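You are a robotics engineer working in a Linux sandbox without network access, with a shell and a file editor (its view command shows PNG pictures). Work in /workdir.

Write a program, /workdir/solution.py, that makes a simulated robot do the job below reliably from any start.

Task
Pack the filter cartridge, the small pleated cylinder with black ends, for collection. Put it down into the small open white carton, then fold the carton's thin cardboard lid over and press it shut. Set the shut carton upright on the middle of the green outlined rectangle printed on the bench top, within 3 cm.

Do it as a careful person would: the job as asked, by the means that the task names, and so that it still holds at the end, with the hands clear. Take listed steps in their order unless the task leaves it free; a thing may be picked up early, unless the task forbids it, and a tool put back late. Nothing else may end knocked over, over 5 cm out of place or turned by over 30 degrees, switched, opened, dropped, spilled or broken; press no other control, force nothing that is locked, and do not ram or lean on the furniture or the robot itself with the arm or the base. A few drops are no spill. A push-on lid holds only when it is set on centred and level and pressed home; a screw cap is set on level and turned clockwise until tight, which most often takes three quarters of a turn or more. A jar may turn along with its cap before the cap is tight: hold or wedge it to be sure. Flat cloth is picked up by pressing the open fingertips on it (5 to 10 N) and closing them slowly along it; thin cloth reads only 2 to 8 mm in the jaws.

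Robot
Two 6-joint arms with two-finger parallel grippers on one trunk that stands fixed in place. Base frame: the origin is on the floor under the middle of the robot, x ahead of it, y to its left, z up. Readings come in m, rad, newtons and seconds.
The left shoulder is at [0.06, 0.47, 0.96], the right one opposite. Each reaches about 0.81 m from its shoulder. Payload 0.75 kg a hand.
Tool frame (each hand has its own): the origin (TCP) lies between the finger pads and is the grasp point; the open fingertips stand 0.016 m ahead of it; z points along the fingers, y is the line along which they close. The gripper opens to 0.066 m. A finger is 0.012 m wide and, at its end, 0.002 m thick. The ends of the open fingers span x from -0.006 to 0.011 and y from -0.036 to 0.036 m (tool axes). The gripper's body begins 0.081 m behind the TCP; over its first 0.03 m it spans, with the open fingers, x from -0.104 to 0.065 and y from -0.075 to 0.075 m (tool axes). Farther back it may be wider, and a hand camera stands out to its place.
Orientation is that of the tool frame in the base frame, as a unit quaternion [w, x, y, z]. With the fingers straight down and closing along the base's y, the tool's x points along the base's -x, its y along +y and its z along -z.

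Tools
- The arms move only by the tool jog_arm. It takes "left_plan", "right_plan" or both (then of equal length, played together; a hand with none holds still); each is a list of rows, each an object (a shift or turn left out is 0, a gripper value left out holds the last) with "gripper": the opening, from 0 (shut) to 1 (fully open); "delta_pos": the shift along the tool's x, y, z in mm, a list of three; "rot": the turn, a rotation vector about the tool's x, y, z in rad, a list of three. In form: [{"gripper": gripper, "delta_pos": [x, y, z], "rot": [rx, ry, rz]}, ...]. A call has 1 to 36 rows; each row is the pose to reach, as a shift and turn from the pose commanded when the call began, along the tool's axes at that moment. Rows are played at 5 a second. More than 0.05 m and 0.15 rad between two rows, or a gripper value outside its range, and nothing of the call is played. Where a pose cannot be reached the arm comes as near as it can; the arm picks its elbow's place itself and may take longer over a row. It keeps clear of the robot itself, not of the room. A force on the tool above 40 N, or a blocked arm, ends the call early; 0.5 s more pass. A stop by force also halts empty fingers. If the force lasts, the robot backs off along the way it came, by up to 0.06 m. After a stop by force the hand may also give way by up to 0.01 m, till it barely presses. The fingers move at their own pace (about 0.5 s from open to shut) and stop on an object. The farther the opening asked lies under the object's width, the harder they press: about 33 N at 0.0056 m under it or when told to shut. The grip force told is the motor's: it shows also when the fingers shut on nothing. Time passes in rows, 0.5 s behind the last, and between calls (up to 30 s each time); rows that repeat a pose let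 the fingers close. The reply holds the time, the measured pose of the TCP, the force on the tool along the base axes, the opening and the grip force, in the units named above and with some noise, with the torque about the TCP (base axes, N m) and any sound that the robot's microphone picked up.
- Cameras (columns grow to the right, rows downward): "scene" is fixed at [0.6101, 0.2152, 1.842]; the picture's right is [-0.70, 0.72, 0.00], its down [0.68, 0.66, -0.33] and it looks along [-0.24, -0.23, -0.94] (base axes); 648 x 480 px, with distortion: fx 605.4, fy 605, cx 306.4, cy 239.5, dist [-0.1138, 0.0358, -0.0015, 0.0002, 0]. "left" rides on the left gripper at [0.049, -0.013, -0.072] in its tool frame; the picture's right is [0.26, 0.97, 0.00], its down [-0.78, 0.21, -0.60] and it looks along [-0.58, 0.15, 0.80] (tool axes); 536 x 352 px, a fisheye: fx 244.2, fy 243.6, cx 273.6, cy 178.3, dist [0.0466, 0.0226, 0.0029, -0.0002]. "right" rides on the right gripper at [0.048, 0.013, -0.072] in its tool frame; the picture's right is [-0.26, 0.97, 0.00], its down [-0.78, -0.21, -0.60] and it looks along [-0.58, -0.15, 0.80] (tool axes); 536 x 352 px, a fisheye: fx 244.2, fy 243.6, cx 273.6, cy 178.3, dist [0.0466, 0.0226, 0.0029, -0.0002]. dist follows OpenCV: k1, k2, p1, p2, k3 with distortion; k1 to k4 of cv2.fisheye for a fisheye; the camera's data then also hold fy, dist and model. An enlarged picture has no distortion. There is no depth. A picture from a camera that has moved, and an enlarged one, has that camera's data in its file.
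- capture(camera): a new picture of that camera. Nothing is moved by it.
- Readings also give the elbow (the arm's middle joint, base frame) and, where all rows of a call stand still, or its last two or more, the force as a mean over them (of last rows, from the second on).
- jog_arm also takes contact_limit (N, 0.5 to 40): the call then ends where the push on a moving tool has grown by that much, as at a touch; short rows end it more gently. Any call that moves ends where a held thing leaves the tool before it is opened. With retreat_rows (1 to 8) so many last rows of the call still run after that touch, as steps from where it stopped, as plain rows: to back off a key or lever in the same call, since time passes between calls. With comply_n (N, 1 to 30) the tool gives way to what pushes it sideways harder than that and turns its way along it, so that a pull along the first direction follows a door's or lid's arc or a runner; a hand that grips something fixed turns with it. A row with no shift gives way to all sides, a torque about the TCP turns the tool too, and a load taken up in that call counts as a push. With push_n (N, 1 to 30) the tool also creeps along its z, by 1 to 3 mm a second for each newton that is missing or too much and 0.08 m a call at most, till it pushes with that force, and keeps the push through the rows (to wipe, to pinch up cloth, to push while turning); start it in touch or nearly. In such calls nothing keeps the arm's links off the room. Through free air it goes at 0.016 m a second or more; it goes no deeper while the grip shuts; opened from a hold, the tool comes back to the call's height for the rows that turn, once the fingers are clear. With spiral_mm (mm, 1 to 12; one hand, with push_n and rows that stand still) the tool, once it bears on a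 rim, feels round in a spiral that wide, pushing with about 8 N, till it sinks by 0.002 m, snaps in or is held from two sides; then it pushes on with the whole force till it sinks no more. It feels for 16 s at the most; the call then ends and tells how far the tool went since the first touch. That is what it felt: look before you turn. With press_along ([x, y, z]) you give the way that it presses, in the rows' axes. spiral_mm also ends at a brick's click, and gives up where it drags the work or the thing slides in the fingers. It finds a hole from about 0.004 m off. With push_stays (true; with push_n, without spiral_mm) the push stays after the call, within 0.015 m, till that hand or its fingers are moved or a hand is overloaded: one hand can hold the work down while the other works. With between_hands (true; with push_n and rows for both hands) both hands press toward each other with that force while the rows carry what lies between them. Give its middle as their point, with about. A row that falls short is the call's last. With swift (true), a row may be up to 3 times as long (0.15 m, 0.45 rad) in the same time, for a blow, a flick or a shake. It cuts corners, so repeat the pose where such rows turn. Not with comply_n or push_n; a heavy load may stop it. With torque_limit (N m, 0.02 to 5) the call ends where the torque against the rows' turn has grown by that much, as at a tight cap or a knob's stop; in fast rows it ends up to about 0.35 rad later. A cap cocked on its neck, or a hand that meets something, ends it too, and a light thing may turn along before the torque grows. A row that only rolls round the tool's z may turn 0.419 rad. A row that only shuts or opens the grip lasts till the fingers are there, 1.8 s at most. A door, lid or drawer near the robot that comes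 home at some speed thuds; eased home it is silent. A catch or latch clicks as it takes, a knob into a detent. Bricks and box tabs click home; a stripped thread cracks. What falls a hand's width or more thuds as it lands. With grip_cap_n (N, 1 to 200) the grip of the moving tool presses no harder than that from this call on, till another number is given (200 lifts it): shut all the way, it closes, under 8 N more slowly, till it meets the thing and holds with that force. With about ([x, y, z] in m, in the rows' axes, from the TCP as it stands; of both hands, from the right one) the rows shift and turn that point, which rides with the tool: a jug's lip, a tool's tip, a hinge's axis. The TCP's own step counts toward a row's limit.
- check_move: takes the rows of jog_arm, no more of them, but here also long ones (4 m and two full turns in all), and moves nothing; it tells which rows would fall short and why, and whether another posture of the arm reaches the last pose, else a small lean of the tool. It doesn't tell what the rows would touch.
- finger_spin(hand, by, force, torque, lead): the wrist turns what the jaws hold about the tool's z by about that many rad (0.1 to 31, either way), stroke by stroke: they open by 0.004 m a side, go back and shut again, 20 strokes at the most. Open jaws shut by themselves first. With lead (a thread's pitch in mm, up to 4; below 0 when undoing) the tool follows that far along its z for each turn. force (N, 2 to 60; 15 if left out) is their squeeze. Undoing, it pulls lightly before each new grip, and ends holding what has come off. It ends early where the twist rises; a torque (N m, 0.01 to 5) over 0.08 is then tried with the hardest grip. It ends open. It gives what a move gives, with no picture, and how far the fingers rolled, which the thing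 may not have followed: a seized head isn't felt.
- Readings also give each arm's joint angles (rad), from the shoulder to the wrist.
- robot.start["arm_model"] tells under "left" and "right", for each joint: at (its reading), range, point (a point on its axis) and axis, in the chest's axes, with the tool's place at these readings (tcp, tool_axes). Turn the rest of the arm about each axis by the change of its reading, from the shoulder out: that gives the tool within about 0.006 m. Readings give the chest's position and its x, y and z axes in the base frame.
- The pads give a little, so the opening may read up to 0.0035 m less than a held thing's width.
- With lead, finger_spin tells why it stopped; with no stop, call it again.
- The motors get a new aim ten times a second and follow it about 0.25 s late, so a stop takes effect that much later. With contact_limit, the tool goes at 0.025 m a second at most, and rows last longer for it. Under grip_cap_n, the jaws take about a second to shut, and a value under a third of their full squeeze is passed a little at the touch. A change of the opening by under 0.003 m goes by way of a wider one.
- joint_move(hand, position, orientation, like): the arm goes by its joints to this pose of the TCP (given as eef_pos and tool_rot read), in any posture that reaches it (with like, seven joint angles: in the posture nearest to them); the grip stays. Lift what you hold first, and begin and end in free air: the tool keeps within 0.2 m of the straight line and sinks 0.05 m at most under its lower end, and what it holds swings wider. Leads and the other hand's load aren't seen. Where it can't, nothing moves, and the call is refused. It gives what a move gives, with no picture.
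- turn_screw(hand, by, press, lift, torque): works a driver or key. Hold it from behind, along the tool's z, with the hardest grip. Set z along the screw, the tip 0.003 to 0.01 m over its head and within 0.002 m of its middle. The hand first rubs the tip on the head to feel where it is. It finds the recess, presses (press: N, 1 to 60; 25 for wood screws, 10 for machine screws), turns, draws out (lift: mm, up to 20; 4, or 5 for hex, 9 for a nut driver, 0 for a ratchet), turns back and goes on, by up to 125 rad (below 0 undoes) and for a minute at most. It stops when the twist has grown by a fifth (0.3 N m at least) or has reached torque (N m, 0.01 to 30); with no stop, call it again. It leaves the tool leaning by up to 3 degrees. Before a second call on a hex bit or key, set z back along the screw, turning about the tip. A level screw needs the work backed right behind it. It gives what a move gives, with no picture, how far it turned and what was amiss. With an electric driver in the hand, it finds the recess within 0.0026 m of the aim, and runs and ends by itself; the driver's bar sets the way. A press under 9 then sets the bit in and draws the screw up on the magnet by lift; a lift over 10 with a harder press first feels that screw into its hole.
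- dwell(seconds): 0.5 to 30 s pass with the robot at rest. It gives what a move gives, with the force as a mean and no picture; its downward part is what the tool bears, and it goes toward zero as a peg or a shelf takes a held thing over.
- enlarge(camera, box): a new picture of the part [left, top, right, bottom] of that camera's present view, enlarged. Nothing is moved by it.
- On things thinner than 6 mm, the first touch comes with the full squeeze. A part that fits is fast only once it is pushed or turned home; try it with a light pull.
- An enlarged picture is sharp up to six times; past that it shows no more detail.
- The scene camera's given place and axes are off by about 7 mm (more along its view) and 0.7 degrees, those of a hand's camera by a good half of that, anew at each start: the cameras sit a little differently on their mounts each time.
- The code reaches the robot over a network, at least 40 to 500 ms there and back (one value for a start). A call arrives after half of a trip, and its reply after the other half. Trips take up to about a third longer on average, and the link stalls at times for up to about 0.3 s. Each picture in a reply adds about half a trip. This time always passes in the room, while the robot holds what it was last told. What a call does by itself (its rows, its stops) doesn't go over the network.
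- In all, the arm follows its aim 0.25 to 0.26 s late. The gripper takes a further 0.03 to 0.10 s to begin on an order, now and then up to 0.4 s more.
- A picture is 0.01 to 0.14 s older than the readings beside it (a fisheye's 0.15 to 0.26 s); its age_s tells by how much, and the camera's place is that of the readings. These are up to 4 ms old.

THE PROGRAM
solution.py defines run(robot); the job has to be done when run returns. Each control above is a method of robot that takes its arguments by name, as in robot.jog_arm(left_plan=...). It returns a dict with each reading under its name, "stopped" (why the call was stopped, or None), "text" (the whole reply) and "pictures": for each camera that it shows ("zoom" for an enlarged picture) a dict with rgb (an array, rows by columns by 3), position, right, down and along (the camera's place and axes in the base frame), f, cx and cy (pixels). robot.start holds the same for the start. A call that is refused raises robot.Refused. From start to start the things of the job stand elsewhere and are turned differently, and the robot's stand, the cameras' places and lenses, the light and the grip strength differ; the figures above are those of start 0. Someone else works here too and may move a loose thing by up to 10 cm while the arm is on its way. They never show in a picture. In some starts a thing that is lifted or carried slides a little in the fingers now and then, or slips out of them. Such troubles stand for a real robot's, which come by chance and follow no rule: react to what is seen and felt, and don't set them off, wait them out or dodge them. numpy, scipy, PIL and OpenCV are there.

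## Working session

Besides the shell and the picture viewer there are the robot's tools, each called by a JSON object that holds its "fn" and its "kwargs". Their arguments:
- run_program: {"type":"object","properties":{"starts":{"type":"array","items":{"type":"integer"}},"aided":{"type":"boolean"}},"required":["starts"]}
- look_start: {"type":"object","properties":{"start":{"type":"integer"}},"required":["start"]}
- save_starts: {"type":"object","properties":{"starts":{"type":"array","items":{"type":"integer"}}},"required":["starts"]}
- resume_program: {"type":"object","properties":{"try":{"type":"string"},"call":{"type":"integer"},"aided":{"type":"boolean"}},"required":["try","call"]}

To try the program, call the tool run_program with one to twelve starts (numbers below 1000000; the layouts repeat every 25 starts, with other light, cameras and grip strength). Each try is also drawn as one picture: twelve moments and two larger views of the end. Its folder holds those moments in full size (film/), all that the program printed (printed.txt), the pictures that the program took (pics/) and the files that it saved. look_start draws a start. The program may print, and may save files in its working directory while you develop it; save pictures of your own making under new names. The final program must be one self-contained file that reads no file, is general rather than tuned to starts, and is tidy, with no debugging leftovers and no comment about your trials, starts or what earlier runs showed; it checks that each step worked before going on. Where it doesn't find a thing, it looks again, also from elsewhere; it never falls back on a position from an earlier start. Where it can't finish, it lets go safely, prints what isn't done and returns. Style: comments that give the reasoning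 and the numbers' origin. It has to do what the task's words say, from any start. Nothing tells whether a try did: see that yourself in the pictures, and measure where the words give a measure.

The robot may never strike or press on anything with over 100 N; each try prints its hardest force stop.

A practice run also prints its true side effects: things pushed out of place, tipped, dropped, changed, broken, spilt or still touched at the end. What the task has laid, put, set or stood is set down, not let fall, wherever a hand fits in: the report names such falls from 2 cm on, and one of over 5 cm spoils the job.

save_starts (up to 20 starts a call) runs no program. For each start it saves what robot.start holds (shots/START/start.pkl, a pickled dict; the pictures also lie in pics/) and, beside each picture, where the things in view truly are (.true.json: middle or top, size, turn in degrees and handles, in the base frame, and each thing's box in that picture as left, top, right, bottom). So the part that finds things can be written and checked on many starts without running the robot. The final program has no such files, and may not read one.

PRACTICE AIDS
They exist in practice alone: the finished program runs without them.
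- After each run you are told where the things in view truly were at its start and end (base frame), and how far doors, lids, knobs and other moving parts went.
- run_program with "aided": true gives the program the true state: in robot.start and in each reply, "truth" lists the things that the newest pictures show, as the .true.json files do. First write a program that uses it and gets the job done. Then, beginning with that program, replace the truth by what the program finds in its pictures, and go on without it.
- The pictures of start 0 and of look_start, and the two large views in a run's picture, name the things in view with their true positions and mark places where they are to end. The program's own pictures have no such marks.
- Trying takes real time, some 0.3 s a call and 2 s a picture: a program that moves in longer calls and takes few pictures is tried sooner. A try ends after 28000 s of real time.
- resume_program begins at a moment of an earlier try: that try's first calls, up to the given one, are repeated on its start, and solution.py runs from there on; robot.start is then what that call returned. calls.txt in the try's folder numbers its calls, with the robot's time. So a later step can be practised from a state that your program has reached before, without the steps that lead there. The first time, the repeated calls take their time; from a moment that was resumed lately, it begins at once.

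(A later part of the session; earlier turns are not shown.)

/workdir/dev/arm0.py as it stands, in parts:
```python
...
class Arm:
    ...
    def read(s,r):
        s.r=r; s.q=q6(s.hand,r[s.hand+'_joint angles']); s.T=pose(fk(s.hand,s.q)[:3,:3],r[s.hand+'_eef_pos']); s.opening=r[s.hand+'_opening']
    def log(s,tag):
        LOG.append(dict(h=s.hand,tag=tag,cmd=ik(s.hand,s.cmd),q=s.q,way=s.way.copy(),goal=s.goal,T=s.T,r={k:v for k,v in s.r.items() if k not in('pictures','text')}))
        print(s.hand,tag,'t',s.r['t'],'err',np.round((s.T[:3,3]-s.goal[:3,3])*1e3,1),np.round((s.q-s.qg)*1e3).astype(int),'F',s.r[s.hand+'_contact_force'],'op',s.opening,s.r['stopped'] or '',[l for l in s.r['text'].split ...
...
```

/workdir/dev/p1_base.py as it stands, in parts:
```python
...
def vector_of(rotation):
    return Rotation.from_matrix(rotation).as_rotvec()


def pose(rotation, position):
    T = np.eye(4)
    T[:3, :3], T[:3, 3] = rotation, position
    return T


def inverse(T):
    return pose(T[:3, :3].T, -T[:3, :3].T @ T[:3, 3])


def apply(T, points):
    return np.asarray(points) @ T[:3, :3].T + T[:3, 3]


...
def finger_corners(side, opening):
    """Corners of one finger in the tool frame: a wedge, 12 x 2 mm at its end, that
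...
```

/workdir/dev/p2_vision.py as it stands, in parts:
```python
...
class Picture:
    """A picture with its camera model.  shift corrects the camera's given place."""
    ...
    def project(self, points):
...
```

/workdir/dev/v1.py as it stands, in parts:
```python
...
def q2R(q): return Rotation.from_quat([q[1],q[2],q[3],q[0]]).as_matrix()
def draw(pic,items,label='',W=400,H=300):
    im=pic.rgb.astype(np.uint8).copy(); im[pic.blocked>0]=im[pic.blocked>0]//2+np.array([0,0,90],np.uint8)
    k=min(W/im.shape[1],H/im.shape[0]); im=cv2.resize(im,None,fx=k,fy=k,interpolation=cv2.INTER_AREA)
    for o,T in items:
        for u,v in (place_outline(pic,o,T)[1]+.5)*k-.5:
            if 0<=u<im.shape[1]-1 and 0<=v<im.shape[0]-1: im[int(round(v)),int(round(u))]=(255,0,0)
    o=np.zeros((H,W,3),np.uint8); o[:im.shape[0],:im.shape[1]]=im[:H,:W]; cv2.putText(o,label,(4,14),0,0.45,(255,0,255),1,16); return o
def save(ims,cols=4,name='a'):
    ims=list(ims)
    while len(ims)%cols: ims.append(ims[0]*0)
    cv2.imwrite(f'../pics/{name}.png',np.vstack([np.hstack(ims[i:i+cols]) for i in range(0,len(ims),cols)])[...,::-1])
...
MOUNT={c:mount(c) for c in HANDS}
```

```bash
cd /workdir/dev; cat p2_vision.py; cat v1.py; cat v2.py
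```

```text
# -------------------------------------------------------------------- pictures
class Picture:
    """A picture with its camera model.  shift corrects the camera's given place."""

    def __init__(self, data, shift=0.0):
        self.rgb = data["rgb"].astype(np.float32)
        self.grey = self.rgb.mean(axis=2)
        self.focal = np.array([data["f"], data.get("fy", data["f"])])
        self.centre = np.array([data["cx"], data["cy"]])
        self.model, self.dist = data.get("model"), data.get("dist")
        u, _, v = np.linalg.svd(np.array([data["right"], data["down"], data["along"]]).T)
        self.axes, self.eye = u @ v, np.asarray(data["position"]) + shift
        self.size = np.array(self.grey.shape[::-1])
        self.blocked = np.zeros(self.grey.shape, np.uint8)
        self.edges = edge_map(self.rgb)

    def project(self, points):
        p = (np.asarray(points, float) - self.eye) @ self.axes
        if self.model == "fisheye":
            off_axis = np.hypot(p[..., 0], p[..., 1]) + 1e-12
            angle = np.arctan2(off_axis, p[..., 2])
            bent = angle * np.polyval([*self.dist[::-1], 1], angle ** 2)
            flat = p[..., :2] * (bent / off_axis)[..., None]
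        else:
            flat = p[..., :2] / np.maximum(p[..., 2:], 1e-3)
            if self.model == "radial":
                k1, k2, p1, p2, k3 = self.dist
                x, y = flat[..., 0], flat[..., 1]
                r2 = x * x + y * y
                gain = np.polyval([k3, k2, k1, 1], np.minimum(r2, 1.0))
                flat = np.stack([x * gain + 2 * p1 * x * y + p2 * (r2 + 2 * x * x),
                                 y * gain + 2 * p2 * x * y + p1 * (r2 + 2 * y * y)], -1)
        return flat * self.focal + self.centre

    def sample(self, image, pixels):
        """Bilinear look-up of an (n, m, 2) array of pixels; zero outside the picture."""
        return cv2.remap(image, np.clip(pixels, -9, 9999).astype(np.float32), None, cv2.INTER_LINEAR)

    def shows(self, pixels):
        """Which pixels lie in the picture and are not behind a hand."""
        inside = np.all((pixels > 1) & (pixels < self.size - 2), axis=-1)
        column, row = np.moveaxis(np.clip(pixels, 0, self.size - 1).astype(int), -1, 0)
        return inside & (self.blocked[row, column] == 0)

    def block(self, corners, margin):
        """Leave out what a convex body hides, with a margin in pixels."""
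        corners = corners[(corners - self.eye) @ self.axes[:, 2] > 0.005]
        if len(corners) >= 3:
            hull = cv2.convexHull(np.clip(self.project(corners), -9000, 9000).astype(np.int32))
            cv2.fillConvexPoly(self.blocked, hull, 1)
            cv2.polylines(self.blocked, [hull], True, 1, 2 * int(margin) + 1)
            self.edges[self.blocked > 0] = 0

    def pixel_size(self, point):
        return np.linalg.norm(np.asarray(point) - self.eye) / self.focal[0]


def edge_map(rgb):
    """Edges as doubled-angle vectors of length 0 to 1.

    White card on a white bench differs by a few grey levels only, so each edge is
    scaled by its own surroundings: a faint sharp edge counts about as much as a
    bold one, a soft shadow does not."""
    smooth = cv2.GaussianBlur(rgb, (0, 0), 0.9)
    gx = cv2.Sobel(smooth, cv2.CV_32F, 1, 0, scale=0.125)
    gy = cv2.Sobel(smooth, cv2.CV_32F, 0, 1, scale=0.125)
    xx, yy, xy = (gx * gx).mean(2), (gy * gy).mean(2), (gx * gy).mean(2)
    strength = np.sqrt(xx + yy)
    around = cv2.GaussianBlur(strength, (0, 0), 3.0)
    peak = cv2.dilate(strength, np.ones((5, 5), np.uint8))
    grain = 1.5 * np.percentile(strength, 40) + 0.2
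    weight = np.maximum(strength - 0.6 * around, 0) / (np.maximum(peak - 0.6 * around, 0) + grain)
    return np.dstack([xx - yy, 2 * xy]) * (weight / (xx + yy + 1e-6))[..., None]


# ------------------------------------------------- outlines and how they are fitted
def along_lines(lines, spacing):
    points, tangents = [], []
    for a, b in np.asarray(lines, float):
        count = max(2, int(np.linalg.norm(b - a) / spacing))
        points.append(a + np.outer((np.arange(count) + 0.5) / count, b - a))
        tangents.append(np.tile(unit(b - a), (count, 1)))
    return np.vstack(points), np.vstack(tangents)


def rectangle(x, y, z):
    corners = [(x, y, z), (-x, y, z), (-x, -y, z), (x, -y, z)]
    return [(corners[i - 1], corners[i]) for i in range(4)]


def hidden_by(boxes, points, eye):
    """Which points lie behind one of the boxes, seen from the eye."""
    hidden = np.zeros(len(points), bool)
    for frame, half in boxes:
        back = inverse(frame)
        start = apply(back, points)
        way = apply(back, eye) - start + 1e-12
        half = np.array(half) - 0.0002
        t0, t1 = (-half - start) / way, (half - start) / way
        hidden |= np.maximum(np.minimum(t0, t1).max(1), 0) < np.minimum(np.maximum(t0, t1).min(1), 1)
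    return hidden


def carton_outline(lid):
    """The carton's edges as a function of the eye's place in its frame; lid None: body only."""
    lines = rectangle(BOX_X, BOX_Y, BOX_H) + rectangle(BOX_X - WALL, BOX_Y - WALL, BOX_H)
    lines += rectangle(BOX_X, BOX_Y, 0)
    lines += [(corner, (*corner[:2], BOX_H)) for corner, _ in rectangle(BOX_X, BOX_Y, 0)]
    if lid is not None:
        card = [(-BOX_X, 0, 0), (-BOX_X, -LID_LEN, 0), (BOX_X, -LID_LEN, 0), (BOX_X, 0, 0)]
        tab = [(-0.04, -TAB_AT, -0.001), (-0.033, -TAB_AT, -TAB_DEEP),
               (0.033, -TAB_AT, -TAB_DEEP), (0.04, -TAB_AT, -0.001)]
        for chain in (np.add(card, 0.001 * UP), np.add(card, -0.001 * UP), tab):
            chain = apply(lid_frame(lid), chain)
            lines += list(zip(chain[:-1], chain[1:]))
    points, tangents = along_lines(lines, 0.003)
    boxes = carton_boxes(lid)

    def outline(eye):
        seen = ~hidden_by(boxes, points, eye)
        return points[seen], tangents[seen]
    return outline


def cartridge_outline(eye):
    """The rims of both black caps and of the spigot that face the eye."""
    angles = np.linspace(0, 2 * np.pi, 40, endpoint=False)
    outward = np.c_[np.cos(angles), np.sin(angles), 0 * angles]
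    around = np.cross(UP, outward)
    points, tangents = [], []
    for radius, z, faces in ((CART_R, CART_HALF, 1), (CART_R, CART_HALF - CAP, 0),
                             (CART_R, CAP - CART_HALF, 0), (CART_R, -CART_HALF, -1),
                             (SPIGOT_R, CART_HALF + SPIGOT_H, 1)):
        ring = radius * outward + z * UP
        seen = (np.sum((eye - ring) * outward, axis=1) > 0) | (faces * (eye[2] - z) > 0)
        if radius < CART_R:
            seen &= (np.arange(len(angles)) % 2 == 0) & (eye[2] > -0.3 * np.hypot(*eye[:2]))
        points.append(ring[seen])
        tangents.append(around[seen])
    spread = np.arccos(min(1.0, CART_R / np.hypot(*eye[:2])))
    if spread > 0.3:                              # the two flanks, where they show
        sides = [CART_R * rot_z(bearing(eye) + s * spread)[:, 0] for s in (-1, 1)]
        flanks = along_lines([(s - CART_HALF * UP, s + CART_HALF * UP) for s in sides], 0.005)
        points.append(flanks[0])
        tangents.append(flanks[1])
    return np.vstack(points), np.vstack(tangents)


def mark_outline(eye):
    """Outer and inner border of the printed line, which is 5 mm wide."""
    x, y = np.array(MARK_SIZE) / 2
    return along_lines(rectangle(x, y, 0) + rectangle(x - 0.005, y - 0.005, 0), 0.006)


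def place_outline(picture, outline, T):
    """An outline's points in the base frame, their pixels, normals and weights."""
    points, tangents = outline(apply(inverse(T), picture.eye))
    points, tangents = apply(T, points), tangents @ T[:3, :3].T
    pixels = picture.project(points)
    along = unit(picture.project(points + 1e-4 * tangents) - pixels)
    # An edge seen end-on is short in the picture and counts for less.
    weights = np.linalg.norm(np.cross(unit(points - picture.eye), tangents), axis=1)
    return points, pixels, along[:, ::-1] * [1, -1], weights


def response(picture, edges, pixels, normals):
    """How strongly an edge with these (n) normals shows at these (n, m) pixels."""
    found = picture.sample(edges, pixels)
    x, y = normals[:, :1], normals[:, 1:]
    return found[..., 0] * (x * x - y * y) + found[..., 1] * 2 * x * y


def match(picture, outline, T):
    """The share of the outline that lies on edges, 0 to 1."""
    _, pixels, normals, weights = place_outline(picture, outline, T)
    if not len(pixels):
        return 0.0
    taps = pixels[:, None] + normals[:, None] * np.array([-0.8, 0, 0.8])[:, None]
    found = response(picture, picture.edges, taps, normals).max(1)
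    shown = weights * picture.shows(pixels)
    # Too little in view is no match: at least half of the outline is counted.
    return float(found @ shown / max(shown.sum(), 0.5 * weights.sum()))


def refine(picture, outline, T, shift_sd, turn_sd, reach=0.003):
    """Pull an outline onto the edges within reach, ever more narrowly.

    shift_sd and turn_sd tell how far the pose may stray, along the base axes."""
    start = T
    prior = 1 / np.concatenate([np.broadcast_to(shift_sd, 3), np.broadcast_to(turn_sd, 3)]) ** 2
    taps = np.linspace(-2.5, 2.5, 21)
    for width in np.geomspace(max(1.5, reach / picture.pixel_size(T[:3, 3])), 1.0, 9):
        points, pixels, normals, weights = place_outline(picture, outline, T)
        if len(points) < 6:
            break
        across = pixels[:, None] + normals[:, None] * (width * taps)[:, None]
        pull = np.maximum(response(picture, picture.edges, across, normals), 0) ** 2 * np.exp(-taps ** 2 / 2)
        offset = width * (pull @ taps) / (pull.sum(1) + 1e-6)
        weights = weights * np.sqrt(pull.max(1)) * picture.shows(pixels) / (4 * width ** 2)
        slope = np.stack([np.sum((picture.project(points + 1e-5 * axis) - pixels) * normals, 1)
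                          for axis in np.eye(3)], 1) / 1e-5
        jacobian = np.c_[slope, np.cross(points - T[:3, 3], slope)]
        strayed = np.r_[T[:3, 3] - start[:3, 3], vector_of(T[:3, :3] @ start[:3, :3].T)]
        step = np.linalg.solve(jacobian.T * weights @ jacobian + np.diag(prior),
                               1.3 * jacobian.T @ (weights * offset) - prior * strayed)
        T = pose(rot_of(step[3:]) @ T[:3, :3], T[:3, 3] + step[:3])
    return T


def search(picture, outline, T, span, turns, count=8, step=0.003):
    """The best few distinct poses on a grid of shifts (+-span) and turns around T."""
    axes = [np.arange(-int(s / step), int(s / step) + 1) * step for s in span]
    shifts = np.stack(np.meshgrid(*axes), -1).reshape(-1, 3)
    edges = cv2.GaussianBlur(picture.edges, (0, 0), max(0.7, 0.45 * step / picture.pixel_size(T[:3, 3])))
    scores, turned = [], [pose(rot_of(turn) @ T[:3, :3], T[:3, 3]) for turn in turns]
    for U in turned:
        points, _, normals, weights = place_outline(picture, outline, U)
        every = slice(0, None, 1 + len(points) // 130)
        pixels = picture.project(points[every, None] + shifts)
        scores.append(weights[every] @ response(picture, edges, pixels, normals[every])
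                      / (weights[every].sum() + 1e-6))
    scores, found = np.array(scores), []
    for _ in range(count):
        turn, shift = np.unravel_index(scores.argmax(), scores.shape)
        found.append(shifted(turned[turn], shifts[shift]))
        scores[:, np.linalg.norm(shifts - shifts[shift], axis=1) < 1.6 * step] = -1
    return found


def best_fit(picture, outline, guesses, shift_sd, turn_sd):
    """Refine each guess; the best as (match, pose)."""
    fits = [refine(picture, outline, T, shift_sd, turn_sd) for T in guesses]
    return max(((match(picture, outline, T), T) for T in fits), key=lambda fit: fit[0])


import pickle,glob,sys,time
for f in ('p1_base','p2_vision'): exec(open(f+'.py').read())
np.set_printoptions(linewidth=200,suppress=True,precision=1)
def q2R(q): return Rotation.from_quat([q[1],q[2],q[3],q[0]]).as_matrix()
def draw(pic,items,label='',W=400,H=300):
    im=pic.rgb.astype(np.uint8).copy(); im[pic.blocked>0]=im[pic.blocked>0]//2+np.array([0,0,90],np.uint8)
    k=min(W/im.shape[1],H/im.shape[0]); im=cv2.resize(im,None,fx=k,fy=k,interpolation=cv2.INTER_AREA)
    for o,T in items:
        for u,v in (place_outline(pic,o,T)[1]+.5)*k-.5:
            if 0<=u<im.shape[1]-1 and 0<=v<im.shape[0]-1: im[int(round(v)),int(round(u))]=(255,0,0)
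    o=np.zeros((H,W,3),np.uint8); o[:im.shape[0],:im.shape[1]]=im[:H,:W]; cv2.putText(o,label,(4,14),0,0.45,(255,0,255),1,16); return o
def save(ims,cols=4,name='a'):
    ims=list(ims)
    while len(ims)%cols: ims.append(ims[0]*0)
    cv2.imwrite(f'../pics/{name}.png',np.vstack([np.hstack(ims[i:i+cols]) for i in range(0,len(ims),cols)])[...,::-1])
def truth(r):
    tr={t['name']+('_top' if 'top' in t else ''):t for t in r.get('truth',[])}; return tr
def mount(cam):
    M=[]
    for s in range(40):
        d=pickle.load(open(f'../shots/{s}/start.pkl','rb')); p=d['pictures'][cam]
        Tt=pose(q2R(d[cam+'_tool_rot']),d[cam+'_eef_pos']); M.append(inverse(Tt)@pose(np.array([p['right'],p['down'],p['along']]).T,p['position']))
    m=np.mean(M,0); u,_,v=np.linalg.svd(m[:3,:3]); return pose(u@v,m[:3,3])
MOUNT={c:mount(c) for c in HANDS}
exec(open('v1.py').read())
ims=[]
for run in sorted(glob.glob('../runs/010_*')):
    L,P=pickle.load(open(run+'/log.pkl','rb')); tr=truth(P[0][2]); t=tr['small white carton']; C=carton_at(t['centre'],rad(t['yaw'])); o=carton_outline(rad(130))
    for tag,cam,r in P:
        if cam=='scene' or not tag.startswith('carton'): continue
        pic=Picture(list(r['pictures'].values())[0])
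        if tag=='carton': Tt=pose(pic.axes,pic.eye)@inverse(MOUNT[cam])
        if tag=='cartonz':
            for s in (-1,1): pic.block(apply(Tt,finger_corners(s,0.066)[:2].reshape(-1,3)),12)
        t0=time.time()
        g=search(pic,o,C,(0.021,0.021,0.012),[a*UP for a in rad([-5,0,5])])
        sc,T=best_fit(pic,o,g,0.02,rad(5))
        E=C[:3,:3]@T[:3,:3].T; Ttrue=C@inverse(T)@Tt
        if tag=='cartonz':
            print(run[-7:],cam,'%.2f %.2f'%(s0,sc),'tcp true-read',(Ttrue[:3,3]-Tt[:3,3])*1e3,'rot(tool)',np.degrees(Tt[:3,:3].T@vector_of(E)),'| raw',d0,e0,'%.1fs'%(time.time()-t0))
            ims.append(draw(pic,[(o,T)],run[-7:]+cam+' %.2f'%sc,300,260))
        else: s0=sc; d0=(Ttrue[:3,3]-Tt[:3,3])*1e3; e0=np.degrees(Tt[:3,:3].T@vector_of(E))
save(ims[::2],6)
```

```bash
cd /workdir/dev; cat arm0.py; cat e6.py; cat mont.py; cat pr.sh; ls ../runs
```

```text
LOG=[]; PICS=[]
def between(A,B,u):
    return pose(A[:3,:3]@Rot.from_rotvec(u*Rot.from_matrix(A[:3,:3].T@B[:3,:3]).as_rotvec()).as_matrix(),A[:3,3]+u*(B[:3,3]-A[:3,3]))
def gap(A,B): return np.linalg.norm(A[:3,3]-B[:3,3]),Rot.from_matrix(A[:3,:3].T@B[:3,:3]).magnitude()
def moved(T,d): T=T.copy(); T[:3,3]+=d; return T
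class Arm:
    def __init__(s,robot,hand):
        s.robot=robot; s.hand=hand; s.sag=np.array([0,20,4,0,6,0.])*1e-3; s.fric=np.array([3.5,17,10,5,4,5])*1e-3
        s.way=np.zeros(6); s.read(robot.start); s.cmd=s.T; s.goal=s.T; s.qg=s.q
    def read(s,r):
        s.r=r; s.q=q6(s.hand,r[s.hand+'_joint angles']); s.T=pose(fk(s.hand,s.q)[:3,:3],r[s.hand+'_eef_pos']); s.opening=r[s.hand+'_opening']
    def log(s,tag):
        LOG.append(dict(h=s.hand,tag=tag,cmd=ik(s.hand,s.cmd),q=s.q,way=s.way.copy(),goal=s.goal,T=s.T,r={k:v for k,v in s.r.items() if k not in('pictures','text')}))
        print(s.hand,tag,'t',s.r['t'],'err',np.round((s.T[:3,3]-s.goal[:3,3])*1e3,1),np.round((s.q-s.qg)*1e3).astype(int),'F',s.r[s.hand+'_contact_force'],'op',s.opening,s.r['stopped'] or '',[l for l in s.r['text'].split('\n') if not l.startswith(('t:','left','right','chest'))])
    def swing(s,T):
        q=ik(s.hand,T); s.way=np.sign(q-s.q); c=q-s.sag+s.fric*s.way; s.cmd=fk(s.hand,c)
        s.read(s.robot.joint_move(hand=s.hand,position=s.cmd[:3,3].tolist(),orientation=R2q(s.cmd[:3,:3]),like=q7(s.hand,c))); s.goal=T; s.qg=q; s.log('swing')
    def play(s,cmds,grip=None,**k):
        for i in range(0,len(cmds),36):
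            rows=[]
            for T in cmds[i:i+36]:
                D=np.linalg.inv(s.cmd)@T
                rows.append({'delta_pos':(D[:3,3]*1000).tolist(),'rot':Rot.from_matrix(D[:3,:3]).as_rotvec().tolist()})
                if grip is not None: rows[-1]['gripper']=grip
            s.read(s.robot.jog_arm(**{s.hand+'_plan':rows},**k)); s.cmd=T
            if s.r['stopped']: return
    def go(s,*Ts,step=0.02,tag='go',**k):
        cmds=[]; A=s.goal; q=s.qg
        for B in Ts:
            d,a=gap(A,B); n=max(1,int(np.ceil(max(d/step,a/0.1))))
            for i in range(n):
                qn=ik(s.hand,between(A,B,(i+1)/n)); s.way=np.clip(s.way+(qn-q)/0.002,-1,1); q=qn
                cmds.append(fk(s.hand,q-s.sag+s.fric*s.way))
            A=B
        s.goal=A; s.qg=q; s.play(cmds,**k); s.log(tag)
    def settle(s,n=3):
        for _ in range(n):
            e=s.qg-s.q; d,a=gap(s.T,s.goal)
            if d<0.002 and a<0.02: break
            big=np.abs(e)>np.array([1.5,1.5,2,5,4,8])*1e-3
            same=big&(e*s.way>0); back=big&~same
            c0=s.qg-s.sag+s.fric*s.way
            s.sag=s.sag-np.where(same,e,0)*0.6; s.way=np.where(big,np.sign(e),s.way)*np.where(back,0.8,1)
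            c1=s.qg-s.sag+s.fric*s.way
            s.play([fk(s.hand,c0+(c1-c0)*u) for u in (0.5,0.8,1)]); s.log('settle')
    def grip(s,w,**k):
        s.play([s.cmd]*3,grip=min(1,w/0.066),**k); s.log('grip')
def snap(robot,tag,cam,P=None,half=70):
    if P is None: r=robot.capture(camera=cam); p=r['pictures'][cam]
    else:
        u,v=Cam(robot.start['pictures']['scene']).project(P)
        r=robot.enlarge(camera=cam,box=[int(u-half*1.35),int(v-half),int(u+half*1.35),int(v+half)]); p=r['pictures']['zoom']
    PICS.append((tag,cam,r))
    tr={t['name']+('_top' if 'top' in t else ''):t for t in r.get('truth',[])}
    print('  SNAP',tag,[(k[-10:],t.get('centre'),t.get('yaw'),t.get('tilt'),t.get('now')) for k,t in tr.items() if ('carton' in k or 'filter' in k) and 'top' not in k])
    return tr
def run(robot):
  try: body(robot)
  finally: pickle.dump((LOG,PICS),open('log.pkl','wb'))
def carton(tr):
    t=tr['small white carton']; return pose(Rz(np.radians(t['yaw'])),t['centre'][:2]+[0.93])
def tip(R,p): return pose(R,np.array(p)-0.016*R[:,2])
def body(robot):
    L,R=Arm(robot,'left'),Arm(robot,'right')
    tr={t['name']+('_top' if 'top' in t else ''):t for t in robot.start['truth']}
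    C=carton(tr); P=C[:3,3]+[0,0,.06]
    H=C@tip(tool_R(0,58),[-0.024,0,0.03]); H0=C@tip(tool_R(0,58),[-0.06,0,0.04]); H1=C@tip(tool_R(0,58),[-0.09,0,0.07])
    print(np.degrees(ik('right',H)))
    R.swing(moved(H1,[0,0,0.07])); snap(robot,'h2','right'); R.go(H1); snap(robot,'h1','right'); R.go(H0,step=0.008); R.settle(); snap(robot,'h0','right')
    PICS.append(('h0z','right',robot.enlarge(camera='right',box=[140,20,400,300])))
    R.go(H,step=0.006); snap(robot,'h','right'); snap(robot,'h','scene',P)
    R.grip(0,grip_cap_n=15); snap(robot,'gripped','right')
    C2=pose(Rz(np.radians(78)),[0.35,0.03,0.93]); G=np.linalg.inv(C)@H
    R.go(moved(H,[0,0,0.012]),moved(C2@G,[0,0,0.012]),C2@G,step=0.012); P=C2[:3,3]+[0,0,.06]
    C=carton(snap(robot,'moved','scene',P))
    def fold(a,r=0.05,off=0.0):
        off+=np.interp(a,[0,50,90,130],[0.003,0.004,0.005,0.012])
        a=np.radians(a); p=np.array([0.003,0.0305-r*np.cos(a)+off*np.sin(a),0.062+r*np.sin(a)+off*np.cos(a)])
        return C@tip(tool_R(-112,45),p)
    F=fold(130); B=moved(F,C[:3,1]*0.03)
    print(np.degrees(ik('left',F)),np.degrees(ik('left',fold(0))))
    L.grip(0); L.swing(moved(B,[-0.01,0.01,0.06])); L.go(B); snap(robot,'behind','left'); snap(robot,'behind','scene',P)
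    for a0,a1 in ((130,110),(110,70),(70,30),(30,10),(10,0)):
        L.go(*[fold(a) for a in np.linspace(a0,a1,5)],step=0.01,tag='fold%d'%a1); snap(robot,'f%d'%a1,'scene',P)
        if a1==30:
            L.go(*[fold(a,off=0.01) for a in (50,70,90)],step=0.01); snap(robot,'spring','scene',P); L.go(fold(90),fold(70),fold(50),fold(30),step=0.01)
    for d in (0.008,0.016,0.026):
        L.go(moved(fold(0),[0,0,-d]),step=0.003,tag='press'); snap(robot,'p','right')
    snap(robot,'pressed','left')
    L.go(moved(fold(0),[0,0,0.03]),step=0.01); L.grip(0.066); C=carton(snap(robot,'lifted','scene',P)); snap(robot,'lifted','left'); snap(robot,'lifted','right')
    L.swing(pose(tool_R(0,0),[0.3,0.47,1.16])); snap(robot,'home','scene',P)
    g=tr['green pick-up mark_top']['top']; C3=pose(Rz(np.radians(62)),g)
    R.go(moved(C2@G,[0,0,0.012]),moved(C3@G,[0,0,0.012]),step=0.012); snap(robot,'over','scene',g); R.go(moved(C3@G,[0,0,-0.003]),step=0.004); R.grip(0.066)
    R.go(C3@tip(tool_R(0,58),[-0.07,0,0.05]),C3@tip(tool_R(0,58),[-0.08,0,0.12]),step=0.01); snap(robot,'end','right'); R.swing(pose(tool_R(0,0),[0.3,-0.47,1.16]));  snap(robot,'end','scene',g,half=45)
import sys,pickle,cv2,numpy as np,glob
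run=glob.glob('../runs/%03d_*'%int(sys.argv[1]))[0]
L,P=pickle.load(open(run+'/log.pkl','rb'))[:2]
idx=eval(sys.argv[2]) if len(sys.argv)>2 else range(len(P)); cols=int(sys.argv[3]) if len(sys.argv)>3 else 4
W,H=400,280
ims=[]
for i in idx:
    if i>=len(P): break
    t,c,r=P[i]; im=list(r['pictures'].values())[0]['rgb']; k=min(W/im.shape[1],H/im.shape[0]); im=cv2.resize(im,None,fx=k,fy=k,interpolation=cv2.INTER_AREA)
    o=np.zeros((H,W,3),np.uint8); o[:min(H,im.shape[0]),:min(W,im.shape[1])]=im[:H,:W]; cv2.putText(o,f'{i} {t} {c}',(4,16),0,0.5,(255,0,255),1,16); ims.append(o)
while len(ims)%cols: ims.append(ims[0]*0)
cv2.imwrite('../pics/a.png',np.vstack([np.hstack(ims[i:i+cols]) for i in range(0,len(ims),cols)])[...,::-1])
#!/bin/bash
cat ../runs/$(printf %03d $1)_*/printed.txt | sed -e "s/, None//g; s/(' cartridge'/(c/; s/('carton lid'/(l/; s/('ite carton'/(b/" | cut -c1-${2:-200}
003_start0
004_start5
004_start8
005_start8
006_start0
007_start17
008_start17
009_start18
010_start1
010_start14
010_start2
010_start20
010_start24
010_start4
010_start6
010_start9
```

```bash
cd /workdir/dev; python -c "
exec(open('v1.py').read())
ims=[]
for s in range(12):
    d=pickle.load(open(f'../shots/{s}/start.pkl','rb')); p=Picture(d['pictures']['scene']); ims.append(draw(p,[],str(s),432,320))
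save(ims,4)
print(d.keys()); print({k:(v if k!='rgb' else v.shape) for k,v in d['pictures']['scene'].items()})
print({k:(v if k!='rgb' else v.shape) for k,v in d['pictures']['left'].items()})
np.set_printoptions(precision=4)
print(MOUNT)
"; ls ../shots/0 ../shots/0/pics; cat ../shots/0/pics/000_scene.true.json | python -c "
import json,sys
d=json.load(sys.stdin)
for t in (d if isinstance(d,list) else d.get('things',d)): print(t)"
```

```text
dict_keys(['stopped', 'text', 't', 'left_eef_pos', 'left_tool_rot', 'left_contact_force', 'left_ft_torque', 'left_opening', 'left_finger_force', 'left_joint angles', 'left_elbow', 'right_eef_pos', 'right_tool_rot', 'right_contact_force', 'right_ft_torque', 'right_opening', 'right_finger_force', 'right_joint angles', 'right_elbow', 'chest position', 'chest axes', 'pictures', 'arm_model'])
{'position': array([-0. , -0.2,  1.9]), 'right': array([ 0.2, -1. ,  0. ]), 'down': array([-0.9, -0.2, -0.5]), 'along': array([ 0.4,  0.1, -0.9]), 'f': 506.6, 'cx': 306.4, 'cy': 239.5, 'fy': 506.2, 'dist': array([-0.1,  0. , -0. ,  0. ,  0. ]), 'model': 'radial', 'age_s': 0.123, 'rgb': (480, 648, 3)}
{'position': array([0.3, 0.3, 1.2]), 'right': array([-0.3,  1. ,  0. ]), 'down': array([0.8, 0.2, 0.6]), 'along': array([ 0.6,  0.2, -0.8]), 'f': 244.2, 'cx': 273.6, 'cy': 178.3, 'fy': 243.6, 'dist': array([ 0.,  0.,  0., -0.]), 'model': 'fisheye', 'age_s': 0.213, 'rgb': (352, 536, 3)}
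{'left': array([[ 0.256 , -0.7756, -0.577 ,  0.0482],
       [ 0.9667,  0.2053,  0.1528, -0.0128],
       [-0.0001, -0.5969,  0.8023, -0.0712],
       [ 0.    ,  0.    ,  0.    ,  1.    ]]), 'right': array([[-0.2562, -0.7754, -0.5771,  0.0484],
       [ 0.9666, -0.2054, -0.1532,  0.0129],
       [ 0.0003, -0.5971,  0.8022, -0.0721],
       [ 0.    ,  0.    ,  0.    ,  1.    ]])}
../shots/0:
pics
start.pkl

../shots/0/pics:
000_left.json
000_left.png
000_left.true.json
000_right.json
000_right.png
000_right.true.json
000_scene.json
000_scene.png
000_scene.true.json
{'name': 'filter cartridge', 'centre': [0.499, 0.205, 0.955], 'size': [0.036, 0.036, 0.051], 'yaw': 3.0, 'tilt': 0, 'foot_top_z': [0.93, 0.981], 'box': [342, 373, 369, 401]}
{'name': 'small white carton', 'top': [0.51, 0.08, 0.934], 'size': [0.08, 0.05], 'yaw': -58.0}
{'name': 'small white carton lid', 'centre': [0.553, 0.106, 1.016], 'handles': [[0.568, 0.116, 1.037]], 'moves': 'turns', 'axis': [-0.52, 0.85, 0.0], 'pivot': [0.536, 0.096, 0.992], 'now': 130.0, 'shut_open': [0.0, 150.0], 'box': [241, 341, 314, 379]}
{'name': 'small white carton', 'centre': [0.51, 0.08, 0.96], 'size': [0.09, 0.06, 0.061], 'yaw': -58.0, 'tilt': 0, 'foot_top_z': [0.93, 0.991], 'box': [251, 302, 323, 361]}
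{'name': 'green pick-up mark', 'top': [0.515, -0.115, 0.93], 'size': [0.22, 0.17], 'yaw': -90.0}
```

View /workdir/pics/a.png

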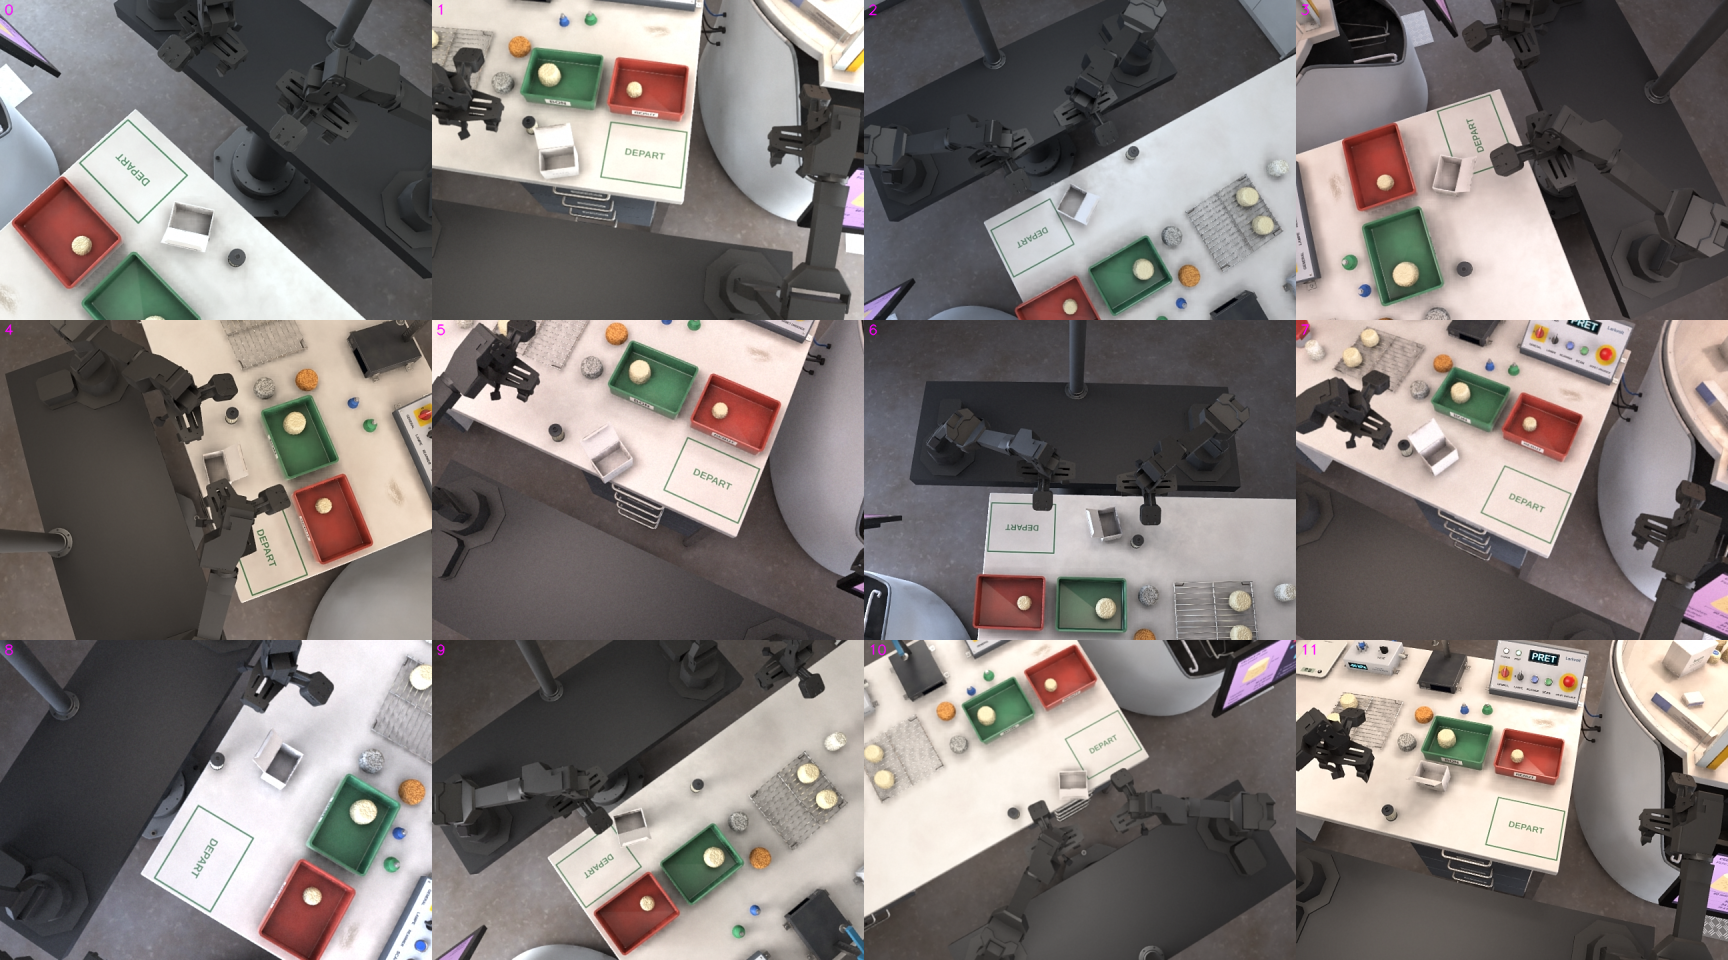

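```bash
cd /workdir/dev; python -c "
exec(open('v1.py').read())
L=pickle.load(open('../runs/006_start0/log.pkl','rb'))
for i,(t,r) in enumerate(L): print(i,t,{k:v['rgb'].shape for k,v in r.get('pictures',{}).items()},r.get('left_opening'),r.get('right_opening'))
ims=[]
for run in sorted(glob.glob('../runs/010_*'))[:3]:
    L,P=pickle.load(open(run+'/log.pkl','rb'))
    print([(t,c,list(r['pictures'].values())[0]['rgb'].shape) for t,c,r in P])
    for tag,cam,r in P:
        if tag=='cart' and cam!='scene':
            pic=Picture(list(r['pictures'].values())[0]); Tt=pose(pic.axes,pic.eye)@inverse(MOUNT[cam])
            im=pic.rgb.astype(np.uint8).copy()
            im=cv2.resize(im,None,fx=1.5,fy=1.5,interpolation=cv2.INTER_CUBIC)
            for s in (-1,1):
                for u,v in (pic.project(apply(Tt,finger_corners(s,0.066)[:2].reshape(-1,3)))+.5)*1.5-.5: cv2.circle(im,(int(u),int(v)),2,(255,0,0),-1)
            ims.append(im)
save(ims[:4],2)
"
```

```text
0 side0 {'zoom': (481, 648, 3)} None None
1 side90 {'zoom': (481, 648, 3)} None None
2 g1 {'left': (352, 536, 3)} None None
3 g0.6 {'left': (352, 536, 3)} None None
4 g0.3 {'left': (352, 536, 3)} None None
5 g0 {'left': (352, 536, 3)} None None
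6 g1 {'left': (352, 536, 3)} None None
7 zoomfull {'zoom': (536, 536, 3)} None None
8 L {'left': (352, 536, 3)} None None
9 L {'left': (352, 536, 3)} None None
10 L {'left': (352, 536, 3)} None None
11 L {'left': (352, 536, 3)} None None
12 L {'left': (352, 536, 3)} None None
13 L {'left': (352, 536, 3)} None None
14 R {'right': (352, 536, 3)} None None
15 R {'right': (352, 536, 3)} None None
16 R {'right': (352, 536, 3)} None None
17 R {'right': (352, 536, 3)} None None
[('all', 'scene', (480, 648, 3)), ('carton', 'scene', (481, 648, 3)), ('cart', 'scene', (481, 648, 3)), ('carton', 'left', (352, 536, 3)), ('cartonz', 'left', (536, 536, 3)), ('carton', 'left', (352, 536, 3)), ('cartonz', 'left', (536, 536, 3)), ('carton', 'left', (352, 536, 3)), ('cartonz', 'left', (536, 536, 3)), ('cart', 'left', (352, 536, 3)), ('cartz', 'left', (536, 536, 3)), ('carton', 'right', (352, 536, 3)), ('cartonz', 'right', (536, 536, 3)), ('carton', 'right', (352, 536, 3)), ('cartonz', 'right', (536, 536, 3)), ('carton', 'right', (352, 536, 3)), ('cartonz', 'right', (536, 536, 3))]
[('all', 'scene', (480, 648, 3)), ('carton', 'scene', (481, 648, 3)), ('cart', 'scene', (481, 648, 3)), ('carton', 'left', (352, 536, 3)), ('cartonz', 'left', (536, 536, 3)), ('carton', 'left', (352, 536, 3)), ('cartonz', 'left', (536, 536, 3)), ('carton', 'left', (352, 536, 3)), ('cartonz', 'left', (536, 536, 3)), ('cart', 'left', (352, 536, 3)), ('cartz', 'left', (536, 536, 3)), ('carton', 'right', (352, 536, 3)), ('cartonz', 'right', (536, 536, 3)), ('carton', 'right', (352, 536, 3)), ('cartonz', 'right', (536, 536, 3)), ('carton', 'right', (352, 536, 3)), ('cartonz', 'right', (536, 536, 3))]
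[('all', 'scene', (480, 648, 3)), ('carton', 'scene', (481, 648, 3)), ('cart', 'scene', (481, 648, 3)), ('carton', 'left', (352, 536, 3)), ('cartonz', 'left', (536, 536, 3)), ('carton', 'left', (352, 536, 3)), ('cartonz', 'left', (536, 536, 3)), ('carton', 'left', (352, 536, 3)), ('cartonz', 'left', (536, 536, 3)), ('cart', 'left', (352, 536, 3)), ('cartz', 'left', (536, 536, 3)), ('carton', 'right', (352, 536, 3)), ('cartonz', 'right', (536, 536, 3)), ('carton', 'right', (352, 536, 3)), ('cartonz', 'right', (536, 536, 3)), ('carton', 'right', (352, 536, 3)), ('cartonz', 'right', (536, 536, 3))]
```

View /workdir/pics/a.png

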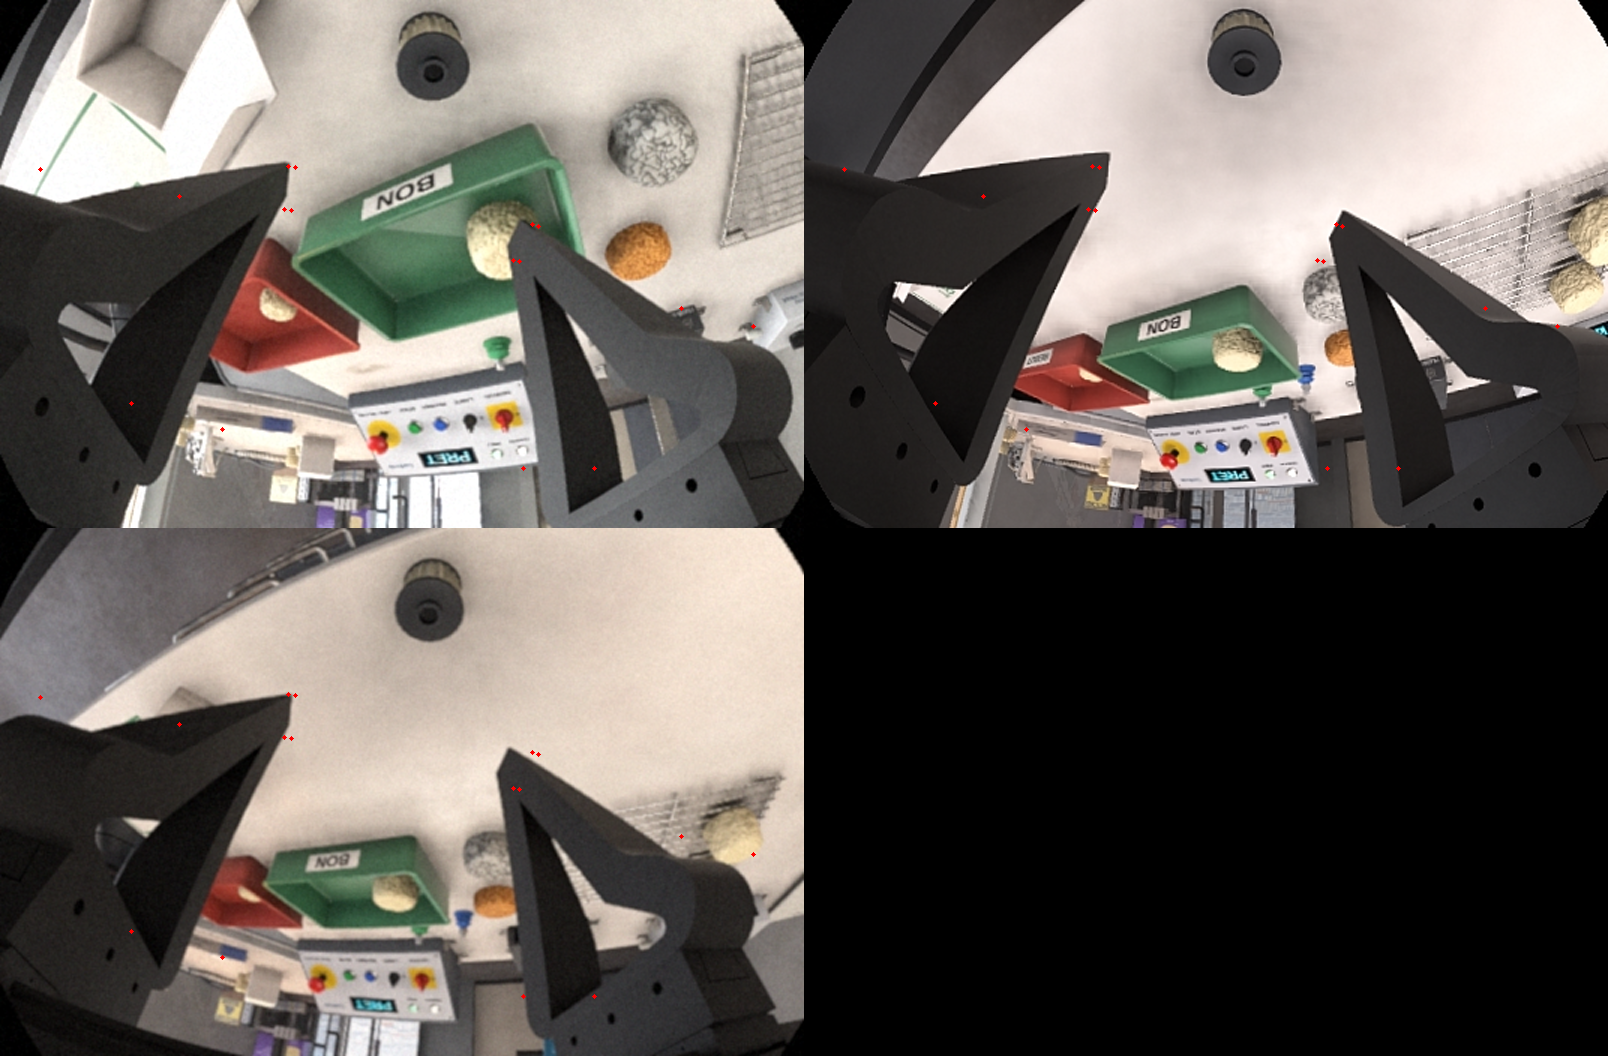

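```bash
cd /workdir/dev; cat > v3.py <<'E'
exec(open('v1.py').read())
np.set_printoptions(precision=2)
for cam in HANDS:
    M=[]
    for s in range(40):
        d=pickle.load(open(f'../shots/{s}/start.pkl','rb')); p=d['pictures'][cam]
        Tt=pose(q2R(d[cam+'_tool_rot']),d[cam+'_eef_pos']); m=inverse(Tt)@pose(np.array([p['right'],p['down'],p['along']]).T,p['position'])
        M.append(np.r_[m[:3,3]*1e3,np.degrees(vector_of(m[:3,:3]@MOUNT[cam][:3,:3].T)),p['f'],p['cx'],p['cy']])
    M=np.array(M); print(cam,M.mean(0),M.std(0)); print(M[:4])
ims=[]
for s in range(12):
    d=pickle.load(open(f'../shots/{s}/start.pkl','rb')); p=Picture(d['pictures']['right']); ims.append(draw(p,[],str(s),400,263))
save(ims,4)
E
python v3.py
```

```text
left [ 48.23 -12.8  -71.2    0.    -0.    -0.   244.2  273.6  178.3 ] [0.61 0.55 0.3  0.07 0.06 0.08 0.   0.   0.  ]
[[ 49.31 -13.94 -70.42  -0.03   0.01   0.07 244.2  273.6  178.3 ]
 [ 47.7  -12.87 -71.39  -0.06   0.05  -0.   244.2  273.6  178.3 ]
 [ 47.63 -12.69 -71.25   0.04  -0.11  -0.01 244.2  273.6  178.3 ]
 [ 48.8  -13.53 -71.12  -0.06   0.03  -0.05 244.2  273.6  178.3 ]]
right [ 48.37  12.93 -72.07   0.    -0.    -0.   244.2  273.6  178.3 ] [0.41 0.42 0.24 0.06 0.08 0.06 0.   0.   0.  ]
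[[ 47.8   13.37 -71.95   0.01   0.13   0.02 244.2  273.6  178.3 ]
 [ 48.51  13.35 -72.24   0.01   0.12   0.05 244.2  273.6  178.3 ]
 [ 48.88  13.34 -71.88   0.02  -0.11  -0.08 244.2  273.6  178.3 ]
 [ 48.21  12.67 -72.14  -0.1   -0.05   0.01 244.2  273.6  178.3 ]]
```

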